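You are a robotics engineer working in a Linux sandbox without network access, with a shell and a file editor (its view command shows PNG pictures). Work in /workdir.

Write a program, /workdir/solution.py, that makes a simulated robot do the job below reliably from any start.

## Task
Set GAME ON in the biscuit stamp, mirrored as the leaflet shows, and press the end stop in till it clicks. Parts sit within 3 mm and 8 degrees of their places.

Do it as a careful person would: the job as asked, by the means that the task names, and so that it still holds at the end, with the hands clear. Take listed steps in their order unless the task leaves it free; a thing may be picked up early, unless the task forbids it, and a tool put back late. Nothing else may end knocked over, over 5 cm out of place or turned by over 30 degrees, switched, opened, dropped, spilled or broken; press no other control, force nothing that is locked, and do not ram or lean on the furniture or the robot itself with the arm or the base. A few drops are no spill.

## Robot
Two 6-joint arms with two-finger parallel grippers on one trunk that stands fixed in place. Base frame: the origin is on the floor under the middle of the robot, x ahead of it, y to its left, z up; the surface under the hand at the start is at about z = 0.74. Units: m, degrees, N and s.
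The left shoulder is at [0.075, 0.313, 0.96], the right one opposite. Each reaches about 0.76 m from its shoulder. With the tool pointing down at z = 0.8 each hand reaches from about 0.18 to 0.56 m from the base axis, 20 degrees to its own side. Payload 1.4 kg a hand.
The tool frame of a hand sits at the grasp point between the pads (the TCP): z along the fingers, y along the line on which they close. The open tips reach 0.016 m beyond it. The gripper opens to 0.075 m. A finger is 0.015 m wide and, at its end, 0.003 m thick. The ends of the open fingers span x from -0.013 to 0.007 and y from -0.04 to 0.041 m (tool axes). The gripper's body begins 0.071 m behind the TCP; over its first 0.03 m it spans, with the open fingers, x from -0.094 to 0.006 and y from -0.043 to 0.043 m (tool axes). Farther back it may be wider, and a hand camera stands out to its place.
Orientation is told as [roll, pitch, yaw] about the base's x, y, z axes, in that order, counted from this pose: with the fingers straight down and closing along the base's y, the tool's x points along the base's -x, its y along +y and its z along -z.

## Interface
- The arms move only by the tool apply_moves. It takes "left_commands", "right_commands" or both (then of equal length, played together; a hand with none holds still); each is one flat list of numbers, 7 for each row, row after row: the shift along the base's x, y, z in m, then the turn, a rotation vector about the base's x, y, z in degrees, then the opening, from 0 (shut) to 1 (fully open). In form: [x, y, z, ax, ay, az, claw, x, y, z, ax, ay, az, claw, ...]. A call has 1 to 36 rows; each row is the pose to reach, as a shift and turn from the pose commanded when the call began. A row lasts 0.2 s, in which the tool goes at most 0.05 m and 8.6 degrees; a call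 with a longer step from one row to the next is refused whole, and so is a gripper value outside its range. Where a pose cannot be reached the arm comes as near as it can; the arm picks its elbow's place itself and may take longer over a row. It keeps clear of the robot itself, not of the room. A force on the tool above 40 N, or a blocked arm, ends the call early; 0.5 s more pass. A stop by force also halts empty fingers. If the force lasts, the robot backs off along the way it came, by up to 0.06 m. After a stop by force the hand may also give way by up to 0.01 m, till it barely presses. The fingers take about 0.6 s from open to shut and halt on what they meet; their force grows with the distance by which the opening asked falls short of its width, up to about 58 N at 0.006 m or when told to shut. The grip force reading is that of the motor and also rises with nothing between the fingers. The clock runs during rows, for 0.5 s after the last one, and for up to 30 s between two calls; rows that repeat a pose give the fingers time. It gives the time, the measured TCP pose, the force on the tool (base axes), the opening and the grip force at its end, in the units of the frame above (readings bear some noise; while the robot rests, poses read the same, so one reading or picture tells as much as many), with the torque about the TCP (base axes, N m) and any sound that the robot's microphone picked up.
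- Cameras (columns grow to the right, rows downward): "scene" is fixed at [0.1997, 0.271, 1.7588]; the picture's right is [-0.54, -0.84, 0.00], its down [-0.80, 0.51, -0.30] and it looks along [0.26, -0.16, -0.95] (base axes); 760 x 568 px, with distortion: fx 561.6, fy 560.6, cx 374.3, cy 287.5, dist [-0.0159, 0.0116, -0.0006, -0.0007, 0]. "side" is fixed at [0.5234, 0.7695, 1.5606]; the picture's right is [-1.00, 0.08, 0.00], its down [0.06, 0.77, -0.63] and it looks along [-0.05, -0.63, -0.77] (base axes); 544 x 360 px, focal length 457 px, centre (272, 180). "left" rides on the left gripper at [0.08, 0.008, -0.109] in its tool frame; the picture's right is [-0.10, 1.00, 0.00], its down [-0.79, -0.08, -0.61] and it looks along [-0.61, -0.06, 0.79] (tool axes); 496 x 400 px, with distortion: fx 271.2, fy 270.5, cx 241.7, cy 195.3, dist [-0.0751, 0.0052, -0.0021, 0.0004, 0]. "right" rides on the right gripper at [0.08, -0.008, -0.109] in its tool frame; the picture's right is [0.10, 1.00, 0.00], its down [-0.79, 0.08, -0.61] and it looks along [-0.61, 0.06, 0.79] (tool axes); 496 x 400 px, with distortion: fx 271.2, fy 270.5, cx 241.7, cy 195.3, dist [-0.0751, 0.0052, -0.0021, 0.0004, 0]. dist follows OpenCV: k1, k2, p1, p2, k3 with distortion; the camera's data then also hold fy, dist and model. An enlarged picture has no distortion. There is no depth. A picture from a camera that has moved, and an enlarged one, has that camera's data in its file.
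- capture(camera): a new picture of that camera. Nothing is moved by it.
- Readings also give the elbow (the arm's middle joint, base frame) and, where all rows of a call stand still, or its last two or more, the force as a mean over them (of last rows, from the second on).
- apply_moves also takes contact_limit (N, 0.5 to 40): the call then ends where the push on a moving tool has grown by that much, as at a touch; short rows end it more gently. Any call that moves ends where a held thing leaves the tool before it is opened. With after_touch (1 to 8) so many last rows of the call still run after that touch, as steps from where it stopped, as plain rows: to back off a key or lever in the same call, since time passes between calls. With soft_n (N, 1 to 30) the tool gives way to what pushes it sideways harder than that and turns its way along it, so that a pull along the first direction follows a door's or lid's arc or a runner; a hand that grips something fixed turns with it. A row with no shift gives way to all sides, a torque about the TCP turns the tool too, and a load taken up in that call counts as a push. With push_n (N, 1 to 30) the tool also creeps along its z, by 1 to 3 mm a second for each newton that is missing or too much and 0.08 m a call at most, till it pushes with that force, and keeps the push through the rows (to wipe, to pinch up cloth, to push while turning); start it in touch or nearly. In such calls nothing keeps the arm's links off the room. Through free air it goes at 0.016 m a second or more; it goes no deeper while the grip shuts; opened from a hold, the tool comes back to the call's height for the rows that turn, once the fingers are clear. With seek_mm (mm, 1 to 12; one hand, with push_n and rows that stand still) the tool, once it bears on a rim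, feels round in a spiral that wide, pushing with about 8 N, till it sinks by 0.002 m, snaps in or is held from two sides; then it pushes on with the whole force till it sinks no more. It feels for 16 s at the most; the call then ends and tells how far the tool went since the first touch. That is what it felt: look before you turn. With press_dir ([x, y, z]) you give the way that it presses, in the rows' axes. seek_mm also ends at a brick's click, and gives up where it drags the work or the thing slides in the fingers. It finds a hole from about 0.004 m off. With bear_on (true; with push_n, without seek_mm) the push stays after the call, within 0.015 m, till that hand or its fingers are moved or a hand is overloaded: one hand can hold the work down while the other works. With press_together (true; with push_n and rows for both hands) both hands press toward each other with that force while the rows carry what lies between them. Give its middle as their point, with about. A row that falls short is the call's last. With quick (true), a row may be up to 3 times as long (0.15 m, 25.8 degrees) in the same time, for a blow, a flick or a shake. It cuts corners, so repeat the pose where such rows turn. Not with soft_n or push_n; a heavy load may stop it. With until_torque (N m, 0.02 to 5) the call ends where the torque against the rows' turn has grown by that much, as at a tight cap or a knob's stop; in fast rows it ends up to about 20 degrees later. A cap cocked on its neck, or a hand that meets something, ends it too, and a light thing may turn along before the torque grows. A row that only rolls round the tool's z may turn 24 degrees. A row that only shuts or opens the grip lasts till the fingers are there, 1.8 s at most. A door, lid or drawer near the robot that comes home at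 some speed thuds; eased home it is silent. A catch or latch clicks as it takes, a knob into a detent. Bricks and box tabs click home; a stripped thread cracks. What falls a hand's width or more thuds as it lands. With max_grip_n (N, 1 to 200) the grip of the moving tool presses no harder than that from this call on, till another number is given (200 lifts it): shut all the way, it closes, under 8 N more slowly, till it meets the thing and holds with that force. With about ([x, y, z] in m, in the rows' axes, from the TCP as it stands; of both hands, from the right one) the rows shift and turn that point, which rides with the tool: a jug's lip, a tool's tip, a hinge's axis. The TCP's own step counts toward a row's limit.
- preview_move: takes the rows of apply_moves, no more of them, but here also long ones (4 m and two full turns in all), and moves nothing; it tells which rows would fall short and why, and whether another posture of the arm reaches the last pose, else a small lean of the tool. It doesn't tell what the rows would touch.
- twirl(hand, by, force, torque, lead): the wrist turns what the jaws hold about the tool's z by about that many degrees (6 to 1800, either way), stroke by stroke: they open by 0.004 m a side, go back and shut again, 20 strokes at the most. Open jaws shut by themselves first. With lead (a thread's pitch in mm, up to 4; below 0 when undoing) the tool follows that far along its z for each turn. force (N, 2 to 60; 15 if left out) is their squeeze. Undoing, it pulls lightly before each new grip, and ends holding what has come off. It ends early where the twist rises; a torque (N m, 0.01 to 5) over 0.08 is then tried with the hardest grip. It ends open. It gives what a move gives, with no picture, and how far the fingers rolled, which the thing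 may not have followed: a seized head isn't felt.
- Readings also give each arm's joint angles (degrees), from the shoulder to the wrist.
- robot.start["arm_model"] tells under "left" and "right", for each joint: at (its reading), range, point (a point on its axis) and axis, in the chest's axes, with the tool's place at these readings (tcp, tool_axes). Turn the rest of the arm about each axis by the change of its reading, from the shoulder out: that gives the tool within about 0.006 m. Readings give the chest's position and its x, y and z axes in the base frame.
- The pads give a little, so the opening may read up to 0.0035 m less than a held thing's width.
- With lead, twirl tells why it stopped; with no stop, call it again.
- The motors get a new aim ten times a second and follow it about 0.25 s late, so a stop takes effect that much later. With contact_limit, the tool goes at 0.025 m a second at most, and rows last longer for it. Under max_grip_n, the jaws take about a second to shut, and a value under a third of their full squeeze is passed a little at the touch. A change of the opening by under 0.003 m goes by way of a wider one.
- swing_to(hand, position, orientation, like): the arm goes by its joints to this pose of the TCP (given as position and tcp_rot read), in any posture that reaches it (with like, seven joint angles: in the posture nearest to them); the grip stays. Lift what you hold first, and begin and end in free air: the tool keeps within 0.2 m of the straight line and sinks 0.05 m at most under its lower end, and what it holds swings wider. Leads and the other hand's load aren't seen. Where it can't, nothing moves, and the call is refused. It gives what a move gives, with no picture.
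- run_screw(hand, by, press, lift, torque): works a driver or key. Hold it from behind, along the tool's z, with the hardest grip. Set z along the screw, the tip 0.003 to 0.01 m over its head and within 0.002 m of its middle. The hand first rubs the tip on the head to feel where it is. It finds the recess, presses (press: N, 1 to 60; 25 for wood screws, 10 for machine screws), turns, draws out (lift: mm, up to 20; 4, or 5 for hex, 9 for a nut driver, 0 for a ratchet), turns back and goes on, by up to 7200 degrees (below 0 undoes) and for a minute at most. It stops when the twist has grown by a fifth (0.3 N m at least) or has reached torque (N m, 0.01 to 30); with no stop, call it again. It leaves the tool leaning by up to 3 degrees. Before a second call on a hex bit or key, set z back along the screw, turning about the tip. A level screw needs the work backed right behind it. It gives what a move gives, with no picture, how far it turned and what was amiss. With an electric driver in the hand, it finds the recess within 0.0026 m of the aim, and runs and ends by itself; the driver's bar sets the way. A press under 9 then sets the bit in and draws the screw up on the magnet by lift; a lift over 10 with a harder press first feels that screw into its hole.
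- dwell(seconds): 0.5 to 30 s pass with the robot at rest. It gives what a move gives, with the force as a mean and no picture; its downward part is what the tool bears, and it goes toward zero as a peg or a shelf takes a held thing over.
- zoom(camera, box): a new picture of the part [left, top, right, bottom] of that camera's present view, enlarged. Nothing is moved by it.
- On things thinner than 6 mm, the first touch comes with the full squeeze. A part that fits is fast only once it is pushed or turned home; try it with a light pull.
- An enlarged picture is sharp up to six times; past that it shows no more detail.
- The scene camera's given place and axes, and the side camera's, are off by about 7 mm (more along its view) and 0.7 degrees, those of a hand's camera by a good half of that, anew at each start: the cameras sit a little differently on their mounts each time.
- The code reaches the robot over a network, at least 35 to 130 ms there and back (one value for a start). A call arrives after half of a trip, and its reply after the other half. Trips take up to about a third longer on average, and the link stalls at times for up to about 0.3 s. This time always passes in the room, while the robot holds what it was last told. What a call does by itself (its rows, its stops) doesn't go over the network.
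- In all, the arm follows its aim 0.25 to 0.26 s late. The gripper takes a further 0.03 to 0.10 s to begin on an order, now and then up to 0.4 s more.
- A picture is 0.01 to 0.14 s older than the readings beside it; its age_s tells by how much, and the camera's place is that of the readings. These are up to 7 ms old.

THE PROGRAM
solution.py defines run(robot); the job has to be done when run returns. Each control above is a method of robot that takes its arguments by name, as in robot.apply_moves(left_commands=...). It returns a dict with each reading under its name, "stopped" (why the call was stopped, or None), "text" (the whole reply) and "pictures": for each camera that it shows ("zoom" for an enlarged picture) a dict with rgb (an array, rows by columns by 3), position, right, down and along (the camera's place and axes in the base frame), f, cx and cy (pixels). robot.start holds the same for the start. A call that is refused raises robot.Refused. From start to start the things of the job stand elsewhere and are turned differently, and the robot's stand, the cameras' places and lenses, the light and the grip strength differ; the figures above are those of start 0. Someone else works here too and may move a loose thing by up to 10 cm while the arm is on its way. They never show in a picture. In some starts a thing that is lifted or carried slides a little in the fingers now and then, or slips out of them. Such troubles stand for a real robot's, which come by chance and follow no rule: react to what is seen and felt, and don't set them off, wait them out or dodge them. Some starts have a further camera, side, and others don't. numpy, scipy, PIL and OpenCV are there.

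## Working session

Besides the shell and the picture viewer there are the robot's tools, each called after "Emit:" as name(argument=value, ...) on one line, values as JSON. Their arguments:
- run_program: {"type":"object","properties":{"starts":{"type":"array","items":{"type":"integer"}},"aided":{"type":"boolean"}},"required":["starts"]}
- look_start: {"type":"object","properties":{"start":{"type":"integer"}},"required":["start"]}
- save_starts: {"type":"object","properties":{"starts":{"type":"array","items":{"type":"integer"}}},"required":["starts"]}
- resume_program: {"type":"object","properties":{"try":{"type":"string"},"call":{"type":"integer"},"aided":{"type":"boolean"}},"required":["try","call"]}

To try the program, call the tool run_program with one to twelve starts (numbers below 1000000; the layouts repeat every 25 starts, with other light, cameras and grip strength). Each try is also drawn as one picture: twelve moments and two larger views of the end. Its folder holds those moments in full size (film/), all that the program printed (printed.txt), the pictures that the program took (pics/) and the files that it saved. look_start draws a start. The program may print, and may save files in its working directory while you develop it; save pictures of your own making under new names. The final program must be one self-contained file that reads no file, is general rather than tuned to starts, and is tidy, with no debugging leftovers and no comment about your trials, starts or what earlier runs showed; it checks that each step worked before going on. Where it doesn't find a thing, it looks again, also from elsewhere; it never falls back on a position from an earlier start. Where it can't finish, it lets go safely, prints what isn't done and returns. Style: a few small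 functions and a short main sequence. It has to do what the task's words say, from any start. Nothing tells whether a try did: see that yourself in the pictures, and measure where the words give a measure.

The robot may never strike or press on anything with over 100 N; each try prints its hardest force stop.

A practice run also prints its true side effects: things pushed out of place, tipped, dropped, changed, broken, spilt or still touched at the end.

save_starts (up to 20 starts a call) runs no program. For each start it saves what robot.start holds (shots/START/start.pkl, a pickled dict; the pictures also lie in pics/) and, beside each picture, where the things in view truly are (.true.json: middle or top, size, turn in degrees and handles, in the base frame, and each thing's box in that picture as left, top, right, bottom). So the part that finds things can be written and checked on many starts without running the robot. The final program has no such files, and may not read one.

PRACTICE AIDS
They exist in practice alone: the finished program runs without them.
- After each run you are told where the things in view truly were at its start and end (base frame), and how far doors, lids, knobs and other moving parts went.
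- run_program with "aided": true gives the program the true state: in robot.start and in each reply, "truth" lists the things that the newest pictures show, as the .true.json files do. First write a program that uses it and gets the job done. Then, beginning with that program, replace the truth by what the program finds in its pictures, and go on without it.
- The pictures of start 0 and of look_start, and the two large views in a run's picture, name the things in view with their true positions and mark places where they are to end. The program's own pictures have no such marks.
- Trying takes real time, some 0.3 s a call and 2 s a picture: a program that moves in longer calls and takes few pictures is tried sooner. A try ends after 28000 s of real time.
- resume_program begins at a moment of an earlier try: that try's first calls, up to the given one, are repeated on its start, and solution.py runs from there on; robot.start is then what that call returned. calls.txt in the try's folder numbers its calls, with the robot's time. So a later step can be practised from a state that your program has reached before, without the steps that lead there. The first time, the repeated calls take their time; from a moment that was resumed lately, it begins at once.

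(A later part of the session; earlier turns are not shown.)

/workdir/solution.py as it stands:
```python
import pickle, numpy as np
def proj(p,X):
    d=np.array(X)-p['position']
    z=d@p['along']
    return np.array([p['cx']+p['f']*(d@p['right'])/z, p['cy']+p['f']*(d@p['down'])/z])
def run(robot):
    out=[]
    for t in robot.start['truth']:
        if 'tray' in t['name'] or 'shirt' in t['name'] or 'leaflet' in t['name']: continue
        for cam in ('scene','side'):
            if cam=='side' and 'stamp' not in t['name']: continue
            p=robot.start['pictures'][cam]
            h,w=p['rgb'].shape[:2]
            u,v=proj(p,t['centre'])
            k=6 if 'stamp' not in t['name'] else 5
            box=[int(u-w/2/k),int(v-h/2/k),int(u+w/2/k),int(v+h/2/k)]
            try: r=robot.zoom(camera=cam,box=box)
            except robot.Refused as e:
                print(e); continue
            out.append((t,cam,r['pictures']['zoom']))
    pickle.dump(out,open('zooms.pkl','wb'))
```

View /workdir/pics/tiles.png

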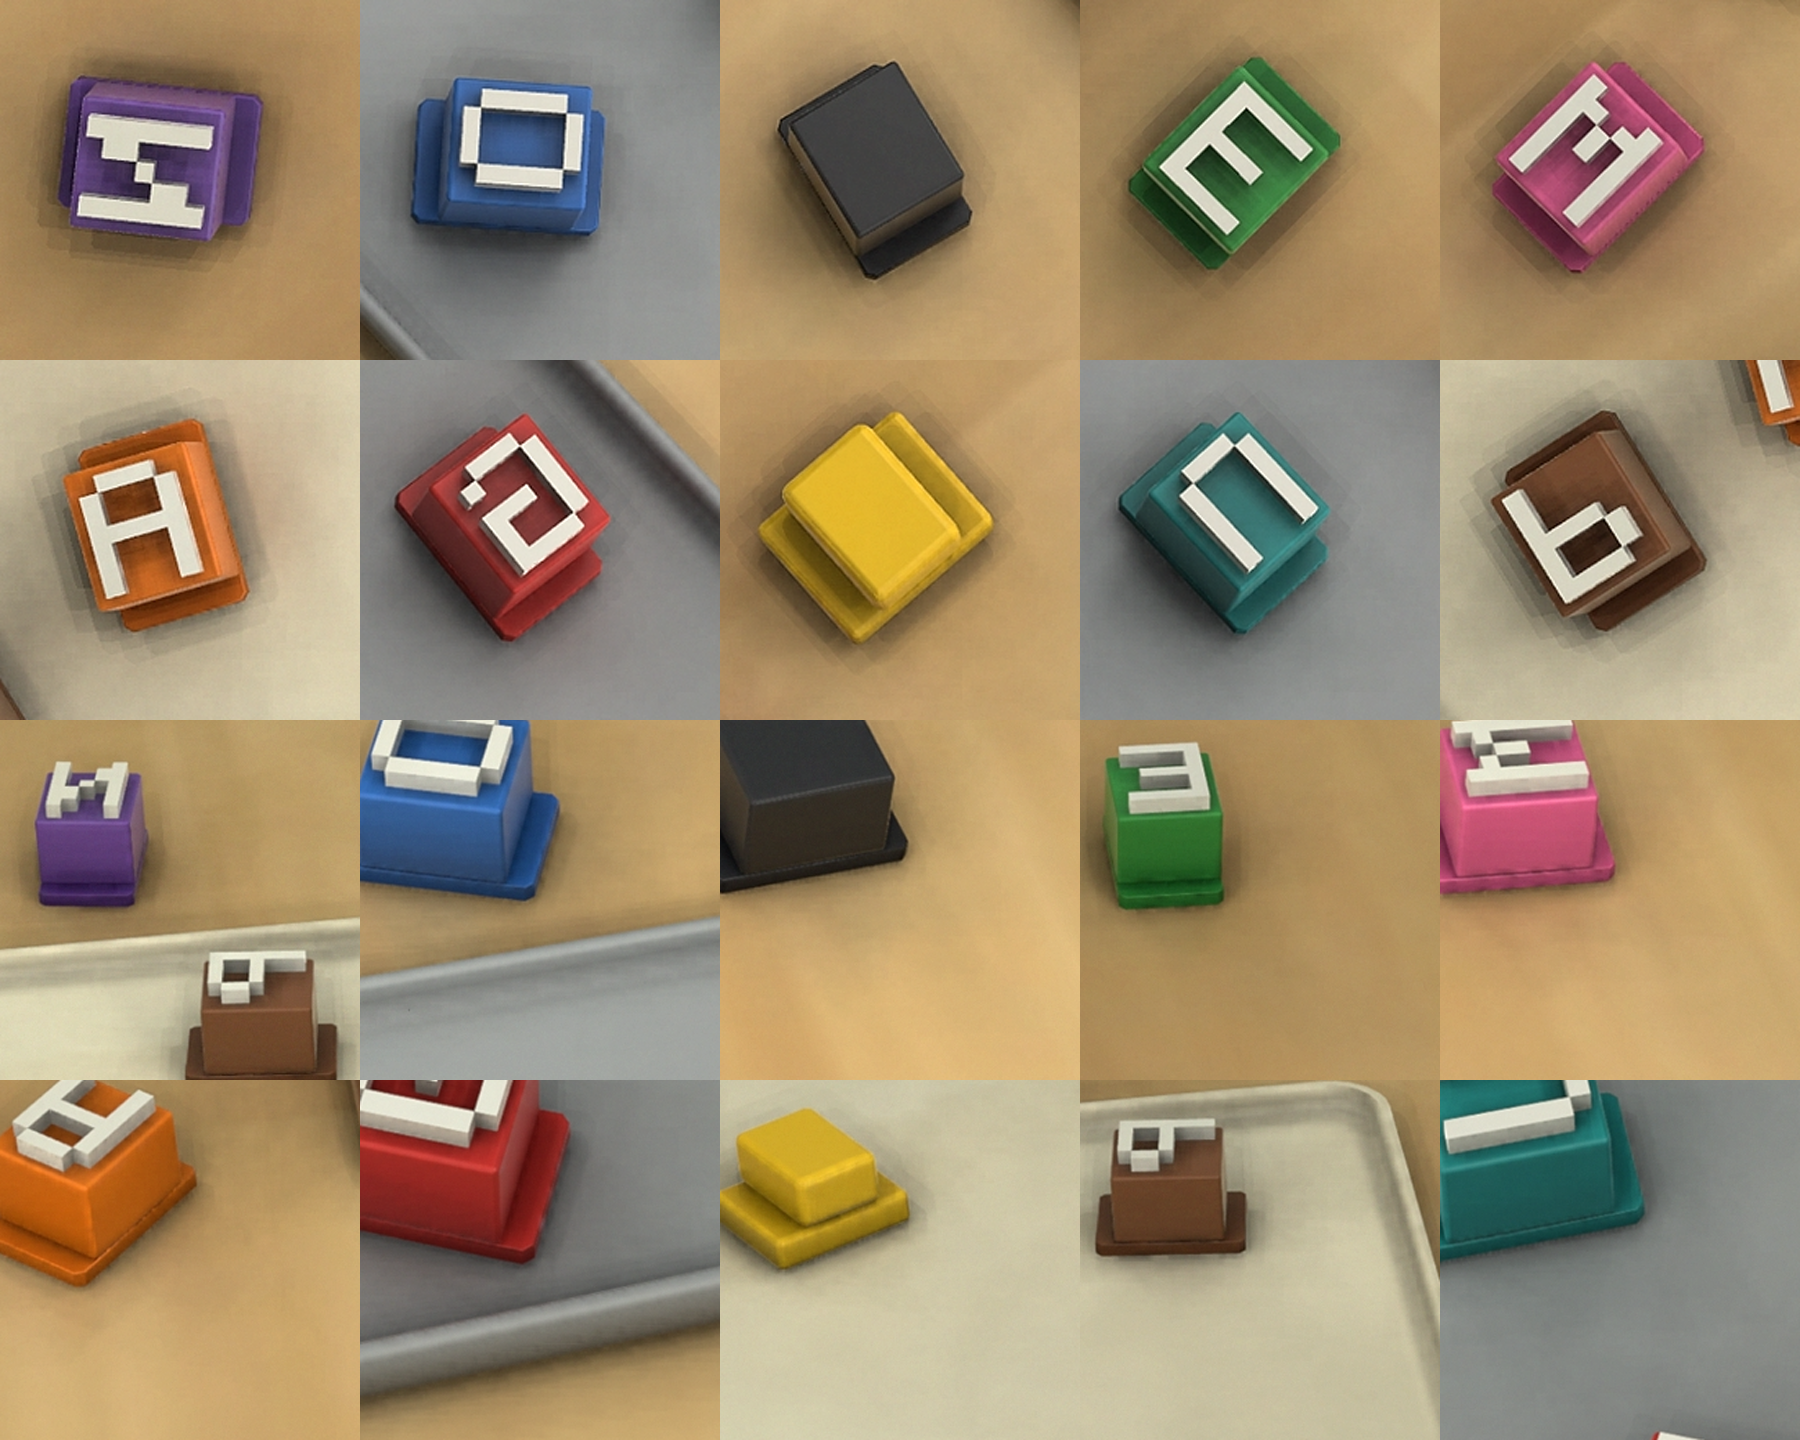

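View /workdir/pics/stamp_11_scene.png

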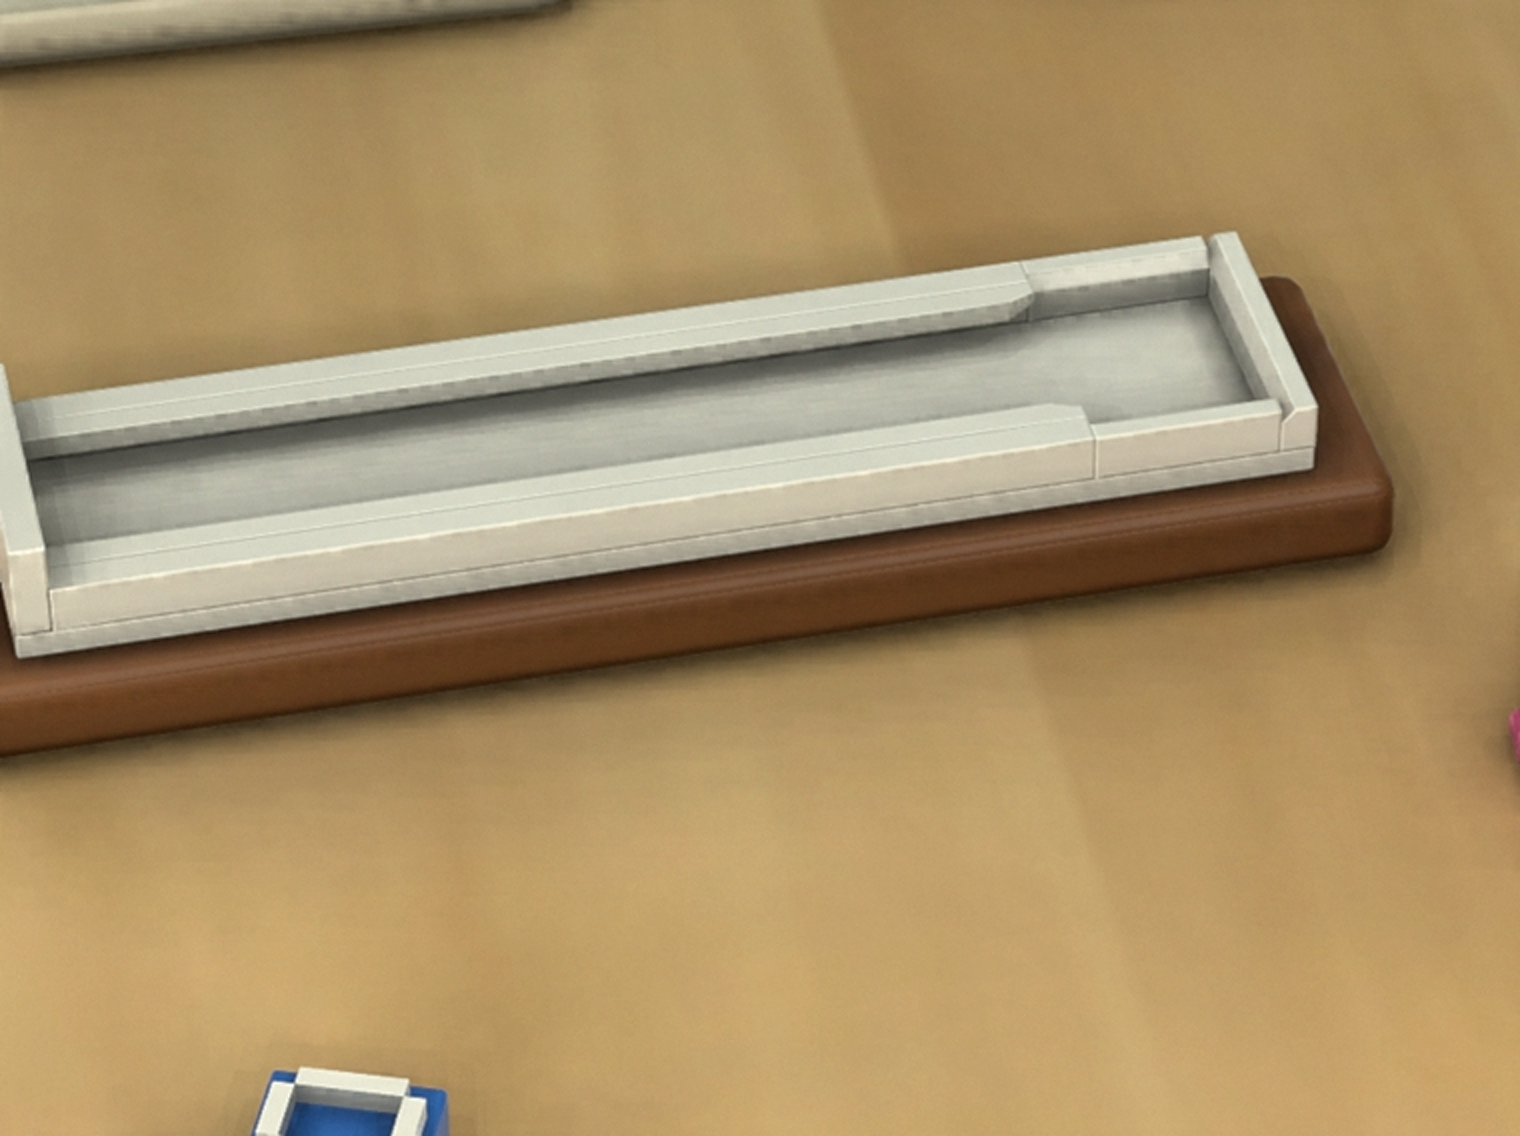

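View /workdir/pics/stamp_3_scene.png

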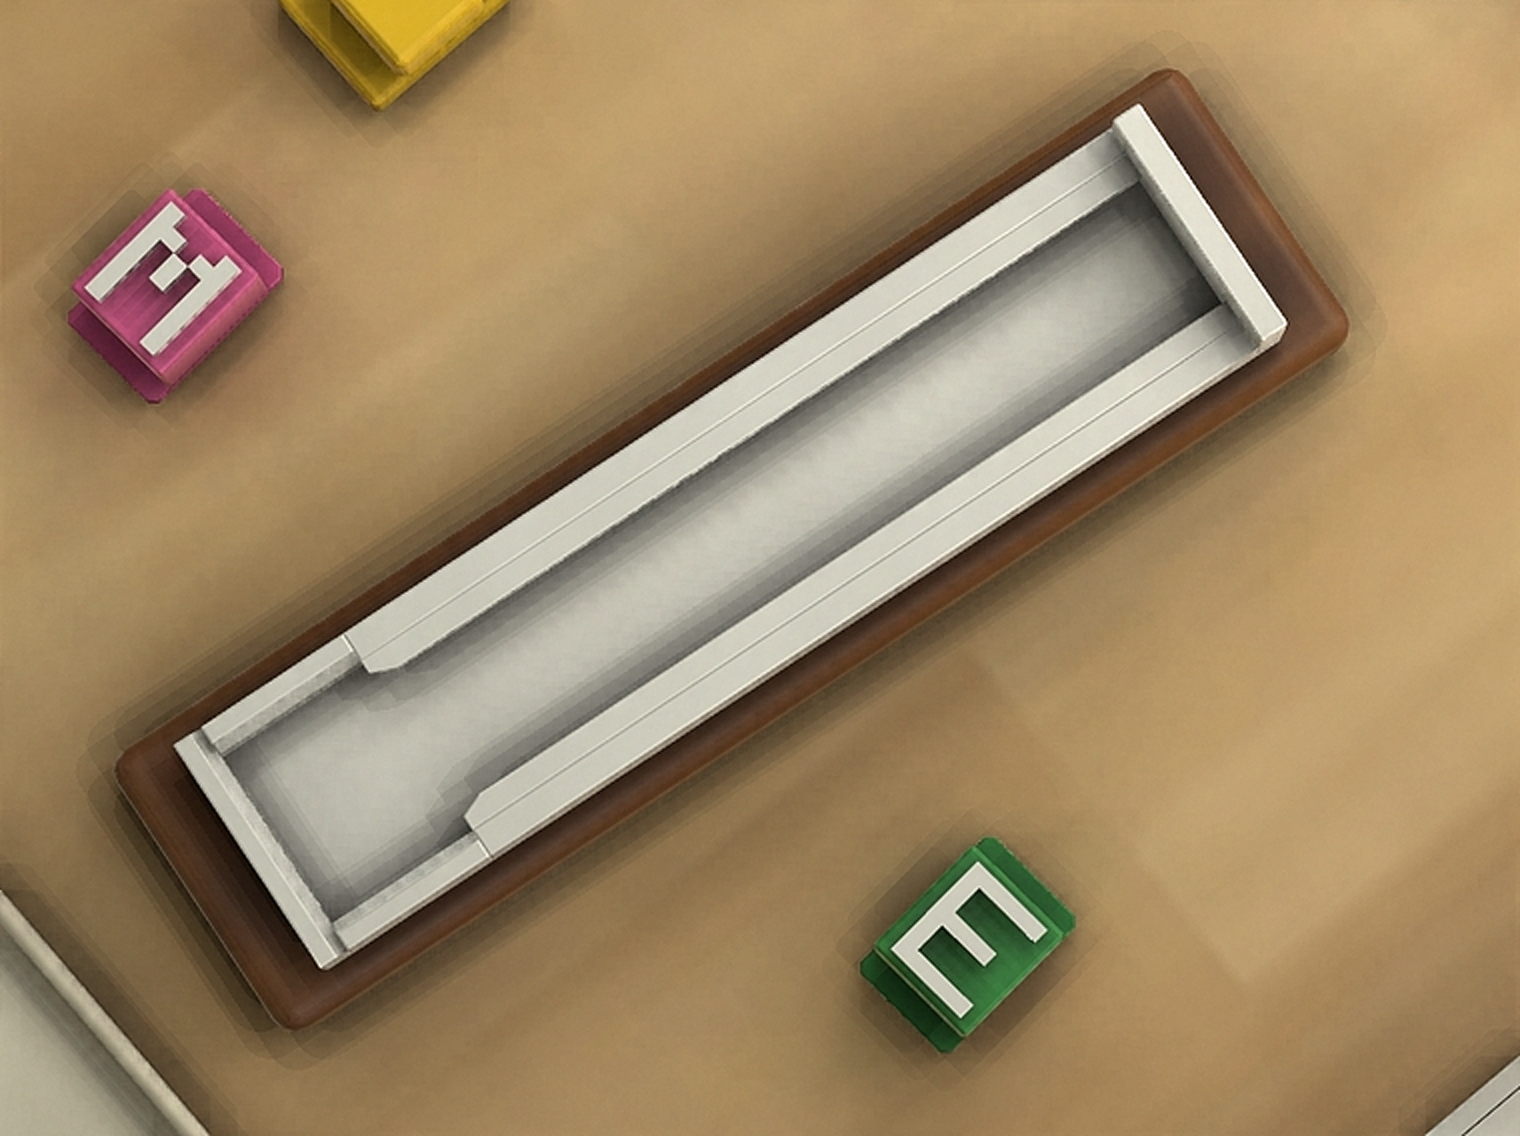

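```bash
cd /workdir; cat > m3.py <<'EOF'
import cv2, numpy as np, pickle
def br(im): 
    return np.clip(im.astype(float)*(230/np.percentile(im,99.7)),0,255).astype(np.uint8)
def proj(p,X):
    d=np.array(X)-p['position']
    z=d@p['along']
    return np.stack([p['cx']+p['f']*(d@p['right'])/z, p['cy']+p['f']*(d@p['down'])/z],-1)
def back(p,uv,z):
    r=p['along']+p['right']*(uv[0]-p['cx'])/p['f']+p['down']*(uv[1]-p['cy'])/p['f']
    return p['position']+r*(z-p['position'][2])/r[2]
Z=pickle.load(open('runs/003_start3/zooms.pkl','rb'))
t,c,p=Z[0]
P=lambda u,v,z:back(p,(u/2-.25,v/2-.25),z)
a=P(175,747,.763); b=P(323,968,.763); c1=P(1139,104,.772); d=P(1286,322,.772)
ex=(a+b)/2-(c1+d)/2; ex[2]=0; print(np.linalg.norm(ex), np.linalg.norm(a-b), np.linalg.norm(c1-d)); ex/=np.linalg.norm(ex); ey=np.cross([0,0,1],ex)
o=(a+b+c1+d)/4; o[2]=0
def L(u,v,z):
    q=P(u,v,z)-o; return np.round([q@ex*1000,q@ey*1000],2)
for n,(u,v,z) in dict(wall_in1=(1113,121,.772),wall_in2=(1261,340,.772),lip_a=(1139,183,.763),lip_b=(1221,304,.763),lipend1=(405,666,.763),lipend1b=(383,672,.763),lipend1c=(368,668,.763),bayjoint1=(345,636,.763),bayjoint2=(491,857,.763),lipend2=(480,795,.763),lipend2b=(466,815,.763),seam=(1126,159,.763),seam2=(1239,326,.763),side_end1=(201,729,.763),side_end2=(348,951,.763),ew1=(190,738,.763),ch1=(217,754,.761),ch2=(331,925,.761),base1=(116,765,.750),base2=(1170,68,.750)).items(): print(n,L(u,v,z))
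s=8000
xs=(np.arange(1760)-880)/s; ys=-(np.arange(520)-260)/s
X=o+xs[None,:,None]*ex+ys[:,None,None]*ey+[0,0,.763]
uv=proj(p,X).astype(np.float32)
im=cv2.remap(br(p['rgb'][...,::-1]),uv[...,0],uv[...,1],cv2.INTER_CUBIC)
for x in range(-100,101,5): cv2.line(im,(880+x*8,0),(880+x*8,20 if x%10 else 35),(0,0,255)); 
for y in range(-30,31,5): cv2.line(im,(0,260+y*8),(20 if y%10 else 35,260+y*8),(0,0,255)); 
cv2.imwrite('pics/rect.png',im)
EOF
python3 m3.py
```

```text
0.1775298652930674 0.04100706856606018 0.04045018484785589
wall_in1 [-83.99 -20.25]
wall_in2 [-84.03  20.41]
lip_a [-83.09 -11.1 ]
lip_b [-83.14  11.58]
lipend1 [ 52.61 -11.36]
lipend1b [ 55.93 -12.46]
lipend1c [ 57.52 -14.25]
bayjoint1 [ 57.75 -20.34]
bayjoint2 [57.79 20.54]
lipend2 [53.95 11.64]
lipend2b [57.43 13.02]
seam [-83.5  -15.33]
seam2 [-83.55  15.96]
side_end1 [ 84.06 -20.61]
side_end2 [84.   20.45]
ew1 [ 86.23 -20.39]
ch1 [ 84.21 -16.26]
ch2 [84.07 15.49]
base1 [ 98.72 -24.85]
base2 [-98.87 -25.02]
```

```bash
mkdir -p /workdir/src; cd /workdir; cat > src/kin.py <<'EOF'
import numpy as np
from scipy.spatial.transform import Rotation as Rot
DOWN = np.diag([-1.0, 1.0, -1.0])
JOINTS = [0, 1, 3, 4, 5, 6]
def rv(v): return Rot.from_rotvec(v).as_matrix()
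def logr(R): return Rot.from_matrix(R).as_rotvec()
def from_rpy(a): return Rot.from_euler('xyz', a, degrees=True).as_matrix() @ DOWN
def to_rpy(R): return Rot.from_matrix(R @ DOWN.T).as_euler('xyz', degrees=True)
class Kin:
    def __init__(s, start, hand):
        m = start['arm_model'][hand]
        C = np.array(start['chest axes']).T; o = np.array(start['chest position'])
        s.q0 = np.radians(np.array(m['at'])[JOINTS]); s.lim = np.radians(np.array(m['range'])[JOINTS])
        s.pt = np.array(m['point'])[JOINTS] @ C.T + o
        s.ax = np.array(m['axis'])[JOINTS] @ C.T; s.ax /= np.linalg.norm(s.ax, axis=1)[:, None]
        s.p0 = C @ m['tcp'] + o; s.R0 = Rot.from_matrix(C @ np.array(m['tool_axes']).T).as_matrix()
    def fk(s, q):
        R = np.eye(3); t = np.zeros(3); P = []; A = []
        for i in range(6):
            P.append(R @ s.pt[i] + t); A.append(R @ s.ax[i])
            Q = rv(s.ax[i] * (q[i] - s.q0[i])); t = t + R @ (s.pt[i] - Q @ s.pt[i]); R = R @ Q
        p = R @ s.p0 + t; P = np.array(P); A = np.array(A)
        return p, R @ s.R0, np.vstack([np.cross(A, p - P).T, A.T])
    def ik(s, p, R, q):
        q = np.array(q, float)
        for _ in range(50):
            p1, R1, J = s.fk(q); e = np.r_[p - p1, logr(R @ R1.T)]
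            if np.abs(e).max() < 1e-7: break
            q += np.clip(np.linalg.solve(J.T @ J + 1e-6 * np.eye(6), J.T @ e), -.3, .3)
        return q
EOF
cat src/kin.py > solution.py; cat >> solution.py <<'EOF'
import pickle, time
def run(robot):
    log=[]
    h='right'
    def rec(tag,r,**k):
        log.append((tag,{a:b for a,b in r.items()},k)); 
    R=from_rpy([0,-15,0])
    t0=time.time()
    r=robot.swing_to(hand=h,position=[0.45,-0.08,0.86],orientation=[0,-15,0]); print(r['text'], list(r.get('pictures',{}))); rec('swing',r)
    def mv(d,a=(0,0,0),n=1,hold=0,claw=1,**k):
        rows=[]
        for i in range(1,n+1): rows+=list(np.array(d)*i/n)+list(np.array(a)*i/n)+[claw]
        rows+=rows[-7:]*hold
        r=robot.apply_moves(right_commands=[float(x) for x in rows],**k); rec('mv',r,d=d,a=a)
        return r
    r=mv([0,0,0]); print(r['text'], list(r.get('pictures',{})), time.time()-t0)
    r=robot.dwell(seconds=2); print(r['text']); rec('dwell',r)
    for ax in range(3):
        for sgn,n in((1,6),(-1,12),(1,6)):
            for i in range(n):
                d=np.zeros(3); d[ax]=sgn*0.002
                mv(d)
    for ax in range(3):
        for sgn,n in((1,4),(-1,8),(1,4)):
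            for i in range(n):
                d=np.zeros(3); d[ax]=sgn*1.0
                mv([0,0,0],d)
    print(time.time()-t0)
    r=robot.capture(camera='right'); rec('cap',r); print(r.keys(), r['text'])
    r=mv([0,0,0],claw=0,hold=3); print(r['text'])
    r=robot.capture(camera='right'); rec('cap',r)
    r=robot.zoom(camera='right',box=[200,120,300,200]); rec('cap',r)
    r=robot.capture(camera='side'); rec('cap',r)
    r=robot.capture(camera='scene'); rec('cap',r)
    print(robot.preview_move(right_commands=[0.3,0,0,0,0,0,1]))
    print(time.time()-t0)
    pickle.dump((robot.start,log),open('log.pkl','wb'))
EOF
```

```text
(no output)
```

Emit:
run_program(starts=[0])

```text
start 0: the program ran to its end; ended at 96 s after 130 calls; force stops 0; side effects: none; picture: runs/004_start0/film.png
truly, at the start (base frame, m): biscuit stamp middle [0.551, 0.072, 0.756], turned -96.0 degrees; purple letter tile middle [0.36, 0.064, 0.75], turned -64.0 degrees; blue letter tile middle [0.377, 0.3, 0.75], turned -41.0 degrees; blank tile middle [0.618, 0.424, 0.749], turned 49.0 degrees; green letter tile middle [0.448, 0.109, 0.75], turned -111.0 degrees; pink letter tile middle [0.58, 0.226, 0.754], turned 119.0 degrees; orange letter tile middle [0.463, -0.028, 0.75], turned -179.0 degrees; red letter tile middle [0.369, 0.372, 0.75], turned -130.0 degrees; end stop middle [0.41, -0.108, 0.749], turned 172.0 degrees; brown letter tile middle [0.521, -0.23, 0.754], turned -96.0 degrees; cream tile tray middle [0.554, -0.178, 0.745], turned -88.0 degrees
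truly, at the end (base frame, m): biscuit stamp middle [0.551, 0.072, 0.756], turned -96.0 degrees; purple letter tile middle [0.36, 0.064, 0.75], turned -64.0 degrees; blue letter tile middle [0.377, 0.3, 0.75], turned -41.0 degrees; blank tile middle [0.618, 0.424, 0.749], turned 49.0 degrees; green letter tile middle [0.448, 0.109, 0.75], turned -111.0 degrees; pink letter tile middle [0.58, 0.226, 0.754], turned 119.0 degrees; orange letter tile middle [0.463, -0.028, 0.75], turned -179.0 degrees; red letter tile middle [0.369, 0.372, 0.75], turned -130.0 degrees; end stop middle [0.41, -0.108, 0.749], turned 172.0 degrees; cream tile tray middle [0.554, -0.178, 0.745], turned -88.0 degrees; brown letter tile middle [0.521, -0.23, 0.754], turned -96.0 degrees; stamp leaflet middle [0.813, 0.077, 0.873], turned -81.0 degrees; teal letter tile middle [0.568, 0.291, 0.754], turned -90.0 degrees; grey tile tray middle [0.568, 0.291, 0.745], turned -90.0 degrees
rist_torque: [0.02, 0.03, 0.0]
right_finger_gap: 0.0748
right_finger_force: 0.0
right_joint angles: [29.6, 38.3, 0.0, 80.0, 49.7, 96.8, 29.2]
right_elbow: [0.2208, -0.2106, 1.1676]
right joints allow a turn about the tool's z of: [90.0, -150.0]
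chest position: [0.0001, 0.0002, 0.96]
chest axes: [[1.0, 0.0, 0.0], [0.0, 1.0, 0.0], [0.0, 0.0, 1.0]] [] 1.371476411819458
t: 4.3
left_position: [0.2351, 0.4906, 1.0227]
left_tcp_rot: [1.2, -0.3, 0.4]
left_contact_force: [0.3, -0.1, -0.7]
left_mean force: [0.08, -0.09, -0.03]
left_wrist_torque: [0.0, 0.0, 0.01]
left_finger_gap: 0.0747
left_finger_force: 0.1
left_joint angles: [-40.6, 3.7, 0.0, 91.0, 84.2, 90.7, -40.2]
left_elbow: [0.089, 0.3242, 1.2227]
right_position: [0.4426, -0.0809, 0.8598]
right_tcp_rot: [0.0, -13.8, -0.3]
right_contact_force: [-2.6, -2.5, -0.6]
right_mean force: [-3.31, -1.57, -0.62]
right_wrist_torque: [0.04, 0.08, -0.03]
right_finger_gap: 0.0748
right_finger_force: 0.0
right_joint angles: [29.6, 38.3, 0.0, 79.9, 49.7, 96.8, 29.2]
right_elbow: [0.2208, -0.2106, 1.1676]
chest position: [0.0001, 0.0002, 0.96]
chest axes: [[1.0, 0.0, 0.0], [0.0, 1.0, 0.0], [0.0, 0.0, 1.0]]
89.23672199249268
dict_keys(['stopped', 'text', 'taken', 'pictures']) taken
t: 95.5
left_position: [0.235, 0.4906, 1.0226]
left_tcp_rot: [1.2, -0.3, 0.4]
left_contact_force: [-0.4, 0.6, 0.2]
left_mean force: [0.04, -0.2, -0.14]
left_wrist_torque: [-0.03, -0.01, 0.04]
left_finger_gap: 0.0747
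left_finger_force: 0.0
left_joint angles: [-40.6, 3.7, 0.0, 91.1, 84.2, 90.7, -40.3]
left_elbow: [0.089, 0.3242, 1.2227]
right_position: [0.4488, -0.0803, 0.8643]
right_tcp_rot: [0.1, -15.3, -0.2]
right_contact_force: [-4.5, -2.2, -0.3]
right_mean force: [-4.04, -2.25, -0.21]
right_wrist_torque: [-0.02, -0.03, -0.05]
right_finger_gap: 0.0002
right_finger_force: 44.4
right_joint angles: [29.5, 38.0, 0.0, 79.4, 49.2, 97.5, 28.8]
right_elbow: [0.2193, -0.2112, 1.1687]
right joints allow a turn about the tool's z of: [90.0, -150.0]
chest position: [0.0001, 0.0002, 0.96]
chest axes: [[1.0, 0.0, 0.0], [0.0, 1.0, 0.0], [0.0, 0.0, 1.0]]
{'stopped': None, 'text': "right hand would fall short: row 1 (row 1: the arm can't take that pose from this posture; short by 0.204 m and 0.0 degrees; no clear posture reaches the last pose from here)", 'right hand would fall short': "row 1 (row 1: the arm can't take that pose from this posture; short by 0.204 m and 0.0 degrees; no clear posture reaches the last pose from here)", 'pictures': {}}
96.13769364356995
```

```bash
cd /workdir; cat > m4.py <<'EOF'
import sys; sys.path.insert(0,'src')
from kin import *
import pickle, cv2
np.set_printoptions(precision=2,suppress=True,linewidth=200)
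st,log=pickle.load(open('runs/004_start0/log.pkl','rb'))
K=Kin(st,'right')
p=np.array([.45,-.08,.86]); R=from_rpy([0,-15,0])
q=K.q0
ims=[]
for i,(tag,r,k) in enumerate(log):
    if tag=='cap':
        pic=list(r['pictures'].values())[0]; ims.append(cv2.resize(pic['rgb'][...,::-1],(620,500))); print({a:b for a,b in pic.items() if a!='rgb'}); continue
    if tag=='mv':
        p=p+k['d']; R=rv(np.radians(k['a']))@R
    qc=K.ik(p,R,q); q=qc
    qr=np.radians(np.array(r['right_joint angles'])[JOINTS])
    pm=np.array(r['right_position']); Rm=from_rpy(r['right_tcp_rot'])
    qm=K.ik(pm,Rm,qr)
    if i<3 or i%2==0 and i<104: print(i,(p-[.45,-.08,.86])*1000,(pm-[.45,-.08,.86])*1000,np.array(r['right_tcp_rot']),'dq',np.degrees(qm-qc), 'F',r['right_contact_force'])
print('model',np.degrees(qm-qr))
cv2.imwrite('pics/a.png',np.vstack([np.hstack(ims[:2]),np.hstack(ims[2:4])]))
EOF
python3 m4.py
```

```text
0 [0. 0. 0.] [-22.5  -5.9  -4.5] [ -0.8 -10.4  -0.3] dq [ 0.14 -0.6   1.93  3.16 -1.45  0.92] F [-4.6, -2.0, -1.9]
1 [0. 0. 0.] [-7.7 -1.  -0.3] [  0.  -13.8  -0.3] dq [ 0.15 -0.61  1.03  0.7  -0.48  0.57] F [-2.9, -1.0, -0.4]
2 [0. 0. 0.] [-7.4 -0.9 -0.2] [  0.  -13.8  -0.3] dq [ 0.14 -0.55  0.9   0.76 -0.48  0.56] F [-2.6, -2.5, -0.6]
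4 [4. 0. 0.] [-2.8  1.2  3.6] [  0.5 -14.7  -0.4] dq [ 0.34 -1.4   1.5   0.01 -0.41  0.73] F [-4.8, -3.4, 0.1]
6 [8. 0. 0.] [2.5 3.6 4.2] [  0.7 -15.1  -0.2] dq [ 0.53 -1.34  1.31 -0.31 -0.4   0.67] F [-6.1, -3.3, -0.7]
8 [12.  0.  0.] [9.4 5.5 5.5] [  1.  -15.8  -0.3] dq [ 0.59 -1.35  1.09 -0.83 -0.29  0.72] F [-5.1, -3.4, -0.5]
10 [8. 0. 0.] [9.4 5.  5.4] [  1.  -15.7  -0.2] dq [ 0.28 -0.48 -0.35 -0.2  -0.44  0.33] F [-0.6, 0.5, -0.3]
12 [4. 0. 0.] [4.2 2.5 0.6] [  0.4 -14.8   0. ] dq [ 0.1   0.28 -0.62  0.33 -0.42  0.1 ] F [3.6, 1.3, 1.5]
14 [0. 0. 0.] [-2.   0.5 -4.9] [ -0.1 -13.8   0.3] dq [-0.01  1.   -0.61  0.68 -0.55 -0.17] F [4.3, 1.5, 0.4]
16 [-4.  0.  0.] [-6.9 -1.5 -9.9] [ -0.5 -13.1   0.4] dq [-0.18  1.68 -0.59  0.76 -0.6  -0.34] F [4.9, 2.6, 0.1]
18 [-8.  0.  0.] [-9.3 -2.3 -9.2] [ -0.5 -13.2   0.4] dq [-0.36  1.77 -0.88  0.85 -0.59 -0.52] F [4.7, 1.6, -0.5]
20 [-12.   0.   0.] [-13.3  -1.9  -8.9] [ -0.4 -13.2   0.4] dq [-0.35  1.74 -0.88  0.83 -0.68 -0.52] F [4.6, 3.0, -0.1]
22 [-8.  0.  0.] [-13.4  -1.5  -8.2] [ -0.4 -13.3   0.4] dq [-0.01  0.87  0.39  0.38 -0.56 -0.2 ] F [1.0, -0.1, -1.1]
24 [-4.  0.  0.] [-10.5  -1.1  -6.2] [ -0.1 -13.7   0.3] dq [ 0.08  0.1   1.22 -0.15 -0.59 -0.07] F [-2.1, -0.7, -0.9]
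26 [0. 0. 0.] [-4.1  1.3 -0.6] [  0.5 -14.8   0. ] dq [ 0.21 -0.69  1.3  -0.65 -0.49  0.19] F [-4.5, -2.4, -0.8]
28 [0. 4. 0.] [-2.   4.4  2.3] [  0.8 -15.2   0. ] dq [-0.05 -1.03  1.24 -0.78 -0.61 -0.12] F [-5.4, -2.6, -1.1]
30 [0. 8. 0.] [-0.1  6.7  4.7] [  0.9 -15.5   0.1] dq [-0.33 -1.3   1.17 -0.8  -0.64 -0.54] F [-5.7, -3.5, -0.2]
32 [ 0. 12.  0.] [ 0.  10.8  4.4] [  1.  -15.4   0.1] dq [-0.37 -1.23  1.12 -0.8  -0.78 -0.57] F [-4.5, -3.4, -0.6]
34 [0. 8. 0.] [ 0.1 10.3  4.5] [  0.9 -15.4   0. ] dq [ 0.04 -0.73  0.24 -0.3  -0.58 -0.07] F [-2.4, -2.0, -0.2]
36 [0. 4. 0.] [1.1 8.4 4.4] [  0.9 -15.4  -0.2] dq [ 0.2  -0.26 -0.53  0.05 -0.5   0.29] F [1.3, 1.2, 0.8]
38 [0. 0. 0.] [-0.2  4.5  2.2] [  0.5 -14.9  -0.1] dq [ 0.33  0.22 -0.87  0.55 -0.39  0.41] F [2.8, 1.6, 1.0]
40 [ 0. -4.  0.] [-1.6 -1.4 -1.6] [  0.  -14.2   0. ] dq [ 0.24  0.75 -0.93  0.92 -0.33  0.32] F [2.3, 3.0, 0.8]
42 [ 0. -8.  0.] [-2.5 -5.2 -4.8] [ -0.2 -13.9   0. ] dq [ 0.33  1.13 -0.83  0.81 -0.27  0.46] F [4.2, 2.4, 1.1]
44 [  0. -12.   0.] [ -3.6 -11.1  -8.8] [ -0.6 -13.4   0. ] dq [ 0.23  1.55 -0.61  0.8  -0.16  0.42] F [4.6, 3.3, -0.2]
46 [ 0. -8.  0.] [-4.3 -9.8 -8.8] [ -0.6 -13.4   0.2] dq [-0.04  1.1   0.13  0.45 -0.26 -0.03] F [1.0, 0.1, -1.2]
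48 [ 0. -4.  0.] [-4.8 -8.7 -9. ] [ -0.6 -13.5   0.3] dq [-0.31  0.6   1.03 -0.08 -0.31 -0.41] F [-1.1, -0.6, -2.4]
50 [0. 0. 0.] [-4.7 -5.9 -7.7] [ -0.4 -13.7   0.3] dq [-0.48  0.12  1.53 -0.4  -0.43 -0.61] F [-3.0, -2.1, -1.4]
52 [0. 0. 4.] [-2.3 -4.  -4.2] [ -0.2 -14.1   0.2] dq [-0.41  0.4   1.2  -0.78 -0.39 -0.49] F [-2.6, -1.8, -1.8]
54 [0. 0. 8.] [-2.3 -3.6 -0.9] [ -0.2 -14.    0.2] dq [-0.38  0.55  1.1  -0.74 -0.43 -0.45] F [-2.2, -1.6, -2.3]
56 [ 0.  0. 12.] [-1.6 -3.2  2.5] [ -0.2 -14.    0.2] dq [-0.38  0.74  0.91 -0.74 -0.43 -0.45] F [-2.4, -1.8, -1.1]
58 [0. 0. 8.] [-1.8 -3.2  2.6] [ -0.2 -14.    0.3] dq [-0.37  0.49  0.38  0.03 -0.45 -0.54] F [0.1, -0.5, -1.1]
60 [0. 0. 4.] [-1.8 -3.   2.5] [ -0.2 -14.    0.3] dq [-0.34  0.31 -0.22  0.82 -0.44 -0.51] F [0.8, 0.3, 0.3]
62 [0. 0. 0.] [ 0.8 -1.3  2.4] [  0.1 -14.6   0.2] dq [-0.3   0.16 -0.84  0.93 -0.39 -0.46] F [3.5, 0.8, 0.5]
64 [ 0.  0. -4.] [ 1.1 -1.1  0.1] [  0.2 -14.8   0.2] dq [-0.29 -0.09 -0.82  0.93 -0.38 -0.47] F [1.9, 1.1, 1.3]
66 [ 0.  0. -8.] [ 2.2 -0.6 -1.6] [  0.4 -15.1   0.1] dq [-0.32 -0.3  -0.97  0.94 -0.4  -0.44] F [0.9, 1.1, 1.4]
68 [  0.   0. -12.] [ 2.1 -0.3 -4.2] [  0.5 -15.2   0.1] dq [-0.29 -0.52 -0.93  0.98 -0.43 -0.43] F [1.8, 1.0, 2.1]
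70 [ 0.  0. -8.] [ 2.1 -0.2 -4.3] [  0.5 -15.3   0.1] dq [-0.26 -0.32 -0.28  0.06 -0.38 -0.42] F [-1.2, -0.4, 0.4]
72 [ 0.  0. -4.] [ 1.9 -0.3 -4.1] [  0.5 -15.2   0.1] dq [-0.28 -0.05  0.15 -0.56 -0.43 -0.42] F [-1.4, -0.6, 0.3]
74 [0. 0. 0.] [-0.5 -1.5 -4. ] [  0.1 -14.7   0.2] dq [-0.23  0.16  0.65 -0.65 -0.33 -0.39] F [-2.5, -1.6, -1.1]
76 [0. 0. 0.] [-0.6 -1.9 -4.1] [  0.6 -14.4  -0.1] dq [ 0.19  1.07 -0.93  1.06  0.96 -0.1 ] F [3.0, 2.3, -0.1]
78 [0. 0. 0.] [ -2.6  -1.7 -10.2] [  2.6 -13.5  -0.7] dq [ 0.2   1.83 -0.83  1.02  0.63  0.05] F [4.1, 2.8, 0.6]
80 [0. 0. 0.] [-2.8 -0.2 -9.7] [  2.4 -13.9  -0.4] dq [-0.16  0.8   0.91 -0.93 -0.88 -0.18] F [0.3, -0.6, -1.1]
82 [0. 0. 0.] [-0.8 -1.7 -3.9] [  0.7 -14.6  -0.1] dq [-0.44 -0.11  1.1  -1.02 -0.88 -0.33] F [-2.5, -1.4, -0.8]
84 [0. 0. 0.] [-0.8 -2.2  0.8] [ -0.8 -15.    0.3] dq [-0.6  -1.09  1.67 -1.26 -1.19 -0.45] F [-3.9, -3.5, -1.2]
86 [0. 0. 0.] [0.1 0.  5. ] [ -2.6 -15.4   0.9] dq [-0.41 -1.41  1.24 -1.02 -1.19 -0.42] F [-5.1, -3.9, -1.2]
88 [0. 0. 0.] [ 1.5 -1.4  5.7] [ -2.6 -15.5   0.8] dq [ 0.02 -0.37 -0.67  0.81  0.66 -0.26] F [1.4, 0.8, 1.4]
90 [0. 0. 0.] [-0.4  0.7  0.5] [ -0.9 -14.7   0.4] dq [ 0.34  0.65 -1.24  1.29  0.63  0.03] F [2.7, 2.1, 0.5]
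92 [0. 0. 0.] [0.2 1.6 3.7] [ -0.1 -14.2   0.1] dq [ 0.42 -0.97  0.82 -0.83  0.73  0.2 ] F [-4.8, -2.2, 0.1]
94 [0. 0. 0.] [1.1 1.7 4.5] [  0.1 -12.4  -0.1] dq [ 0.34 -1.11  0.88 -1.01  0.66  0.31] F [-5.4, -2.4, -0.4]
96 [0. 0. 0.] [-2.1  0.  -0.5] [ -0.1 -11.9  -0.1] dq [-0.04  0.62 -0.96  1.37 -0.43  0.16] F [2.6, 1.5, 1.9]
98 [0. 0. 0.] [-3.7 -0.2 -9.8] [ -0.2 -12.7   0. ] dq [-0.16  1.87 -0.98  1.21 -0.96  0.09] F [5.2, 2.9, -0.5]
100 [0. 0. 0.] [-2.4 -1.9 -9.1] [ -0.3 -14.7  -0.1] dq [-0.4   1.91 -1.22  1.46 -0.92 -0.  ] F [4.9, 2.3, -0.1]
102 [0. 0. 0.] [-2.4 -2.4 -9. ] [ -0.3 -16.8   0. ] dq [-0.45  1.72 -0.96  1.26 -0.92 -0.12] F [5.3, 2.2, -0.6]
{'position': array([ 0.34, -0.09,  0.95]), 'right': array([-0.08,  1.  , -0.02]), 'down': array([0.6 , 0.07, 0.8 ]), 'along': array([ 0.8 ,  0.05, -0.6 ]), 'f': 271.2, 'cx': 241.7, 'cy': 195.3, 'fy': 270.5, 'dist': array([-0.08,  0.01, -0.  ,  0.  ,  0.  ]), 'model': 'radial', 'age_s': 0.035}
{'position': array([ 0.34, -0.09,  0.95]), 'right': array([-0.09,  1.  , -0.03]), 'down': array([0.6 , 0.07, 0.8 ]), 'along': array([ 0.8 ,  0.06, -0.6 ]), 'f': 271.2, 'cx': 241.7, 'cy': 195.3, 'fy': 270.5, 'dist': array([-0.08,  0.01, -0.  ,  0.  ,  0.  ]), 'model': 'radial', 'age_s': 0.045}
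{'position': array([ 0.34, -0.09,  0.95]), 'right': array([-0.09,  1.  , -0.03]), 'down': array([0.6 , 0.07, 0.8 ]), 'along': array([ 0.8 ,  0.06, -0.6 ]), 'f': 1323.5, 'cx': 207.0, 'cy': 371.2, 'age_s': 0.028}
{'position': array([0.52, 0.77, 1.56]), 'right': array([-1.  ,  0.08,  0.  ]), 'down': array([ 0.06,  0.77, -0.63]), 'along': array([-0.05, -0.63, -0.77]), 'f': 457.3, 'cx': 272.0, 'cy': 180.0, 'age_s': 0.053}
{'position': array([0.2 , 0.27, 1.76]), 'right': array([-0.54, -0.84,  0.  ]), 'down': array([-0.8 ,  0.51, -0.3 ]), 'along': array([ 0.26, -0.16, -0.95]), 'f': 561.6, 'cx': 374.3, 'cy': 287.5, 'fy': 560.6, 'dist': array([-0.02,  0.01, -0.  , -0.  ,  0.  ]), 'model': 'radial', 'age_s': 0.039}
model [-0.01  0.01  0.04 -0.07 -0.07  0.03]
```

View /workdir/pics/a.png

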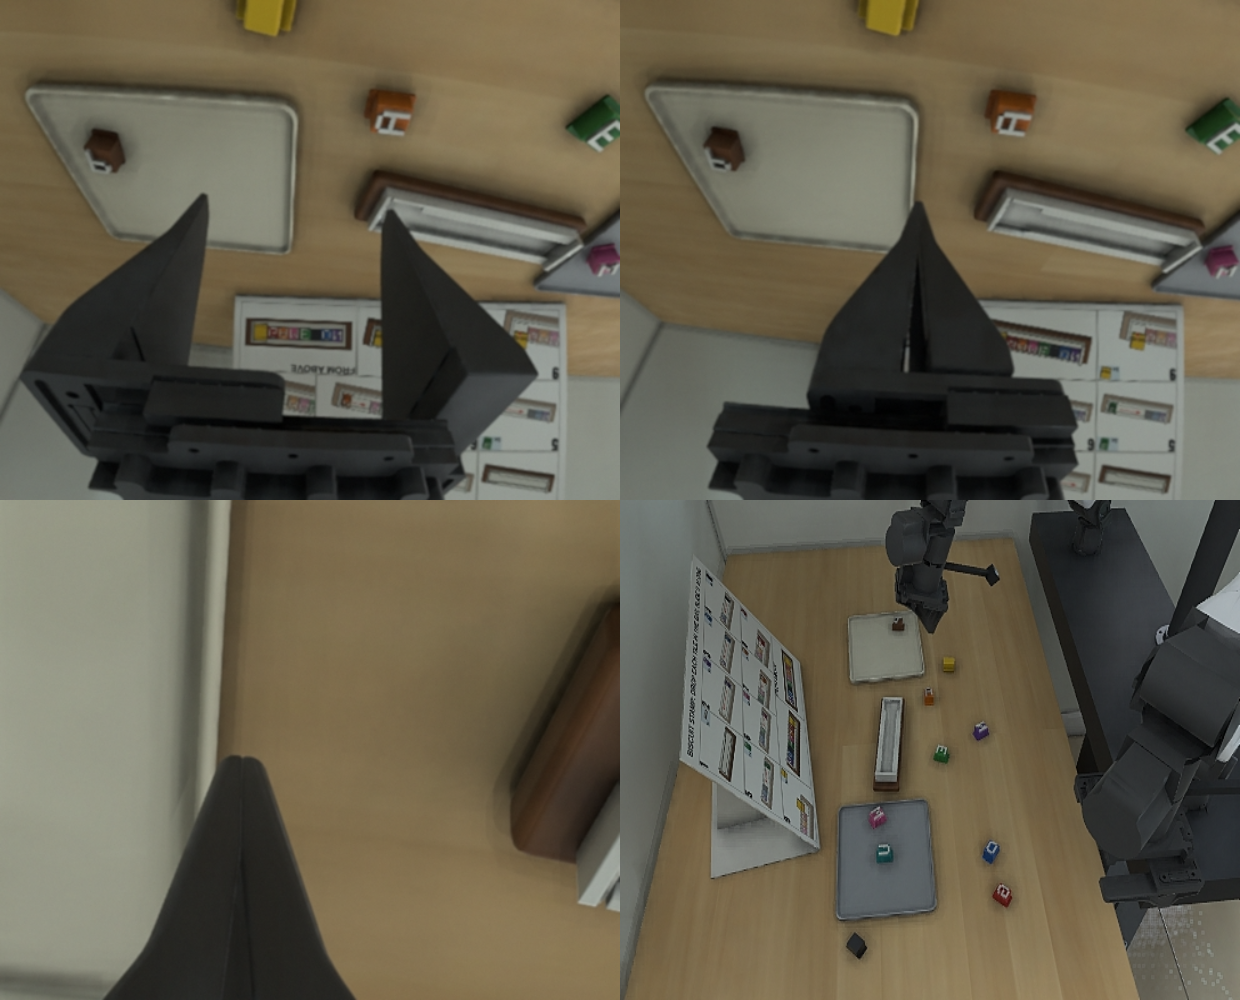

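```bash
cd /workdir; cat src/kin.py > solution.py; cat >> solution.py <<'EOF'
import pickle, time
def run(robot):
    log=[]
    h='right'
    K=Kin(robot.start,h)
    p=np.array([0.45,-0.08,0.86]); R=from_rpy([0,-15,0])
    r=robot.swing_to(hand=h,position=list(p),orientation=[0,-15,0])
    q=K.ik(p,R,K.q0)
    def to(qn,n=1,hold=0):
        nonlocal q,p,R
        rows=[]
        for i in range(1,n+1):
            p1,R1,_=K.fk(q+(qn-q)*i/n)
            rows+=list(p1-p)+list(np.degrees(logr(R1@R.T)))+[1]
        rows+=rows[-7:]*hold
        r=robot.apply_moves(right_commands=[float(x) for x in rows])
        q,p,R=qn,p1,R1
        qm=K.ik(np.array(r['right_position']),from_rpy(r['right_tcp_rot']),q)
        log.append((np.degrees(q),np.degrees(qm),r['right_joint angles'],r['t'],r['right_position']))
    to(q,hold=3)
    s=np.radians([1,1,-1,1,1,1])
    to(q+s*2.5,n=3)
    for i in range(20): to(q+s*0.1)
    for i in range(3): to(q,hold=5)
    to(q-s*2.0,n=1)
    for i in range(20): to(q-s*0.1)
    for i in range(3): to(q,hold=5)
    for i in range(6): to(q-s*0.3)
    for i in range(3): to(q-s*1,n=1)
    for i in range(2): to(q+s*5,n=2)
    for i in range(2): to(q,hold=0)
    for i in range(2): to(q+s*3,n=6)
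    for i in range(2): to(q,hold=0)
    pickle.dump((robot.start,log),open('log.pkl','wb'))
EOF
cat > m5.py <<'EOF'
import pickle,sys,numpy as np
np.set_printoptions(precision=2,suppress=True,linewidth=200,formatter={'float':lambda x:f'{x:6.2f}'})
st,log=pickle.load(open(sys.argv[1],'rb'))
for i,(q,qm,qr,t,p) in enumerate(log): print(i,f'{(q-log[0][0])[0]:5.1f}',q-qm, qm-log[max(i-1,0)][1])
EOF
```

```text
(no output)
```

Emit:
run_program(starts=[1])

```text
start 1: the program ran to its end; ended at 61 s after 67 calls; force stops 0; side effects: none; picture: runs/005_start1/film.png
truly, at the start (base frame, m): biscuit stamp middle [0.408, 0.091, 0.756], turned -180.0 degrees; purple letter tile middle [0.547, -0.309, 0.75], turned 43.0 degrees; blue letter tile middle [0.451, 0.232, 0.75], turned 162.0 degrees; blank tile middle [0.617, 0.29, 0.753], turned 133.0 degrees; green letter tile middle [0.544, -0.056, 0.75], turned -107.0 degrees; pink letter tile middle [0.352, 0.157, 0.75], turned 152.0 degrees; orange letter tile middle [0.415, -0.18, 0.75], turned -68.0 degrees; red letter tile middle [0.528, 0.226, 0.754], turned 156.0 degrees; end stop middle [0.672, -0.304, 0.749], turned -84.0 degrees; teal letter tile middle [0.555, 0.3, 0.754], turned -90.0 degrees; grey tile tray middle [0.555, 0.3, 0.745], turned -90.0 degrees; brown letter tile middle [0.519, -0.22, 0.754], turned -98.0 degrees; cream tile tray middle [0.555, -0.17, 0.745], turned -90.0 degrees
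truly, at the end (base frame, m): biscuit stamp middle [0.408, 0.091, 0.756], turned -180.0 degrees; purple letter tile middle [0.547, -0.309, 0.75], turned 43.0 degrees; blue letter tile middle [0.451, 0.232, 0.75], turned 162.0 degrees; blank tile middle [0.617, 0.29, 0.753], turned 133.0 degrees; green letter tile middle [0.544, -0.056, 0.75], turned -107.0 degrees; pink letter tile middle [0.352, 0.157, 0.75], turned 152.0 degrees; orange letter tile middle [0.415, -0.18, 0.75], turned -68.0 degrees; red letter tile middle [0.528, 0.226, 0.754], turned 156.0 degrees; end stop middle [0.672, -0.304, 0.749], turned -84.0 degrees; cream tile tray middle [0.555, -0.17, 0.745], turned -90.0 degrees; brown letter tile middle [0.519, -0.22, 0.754], turned -98.0 degrees; teal letter tile middle [0.555, 0.3, 0.754], turned -90.0 degrees; grey tile tray middle [0.555, 0.3, 0.745], turned -90.0 degrees; stamp leaflet middle [0.806, 0.086, 0.873], turned -81.0 degrees
```

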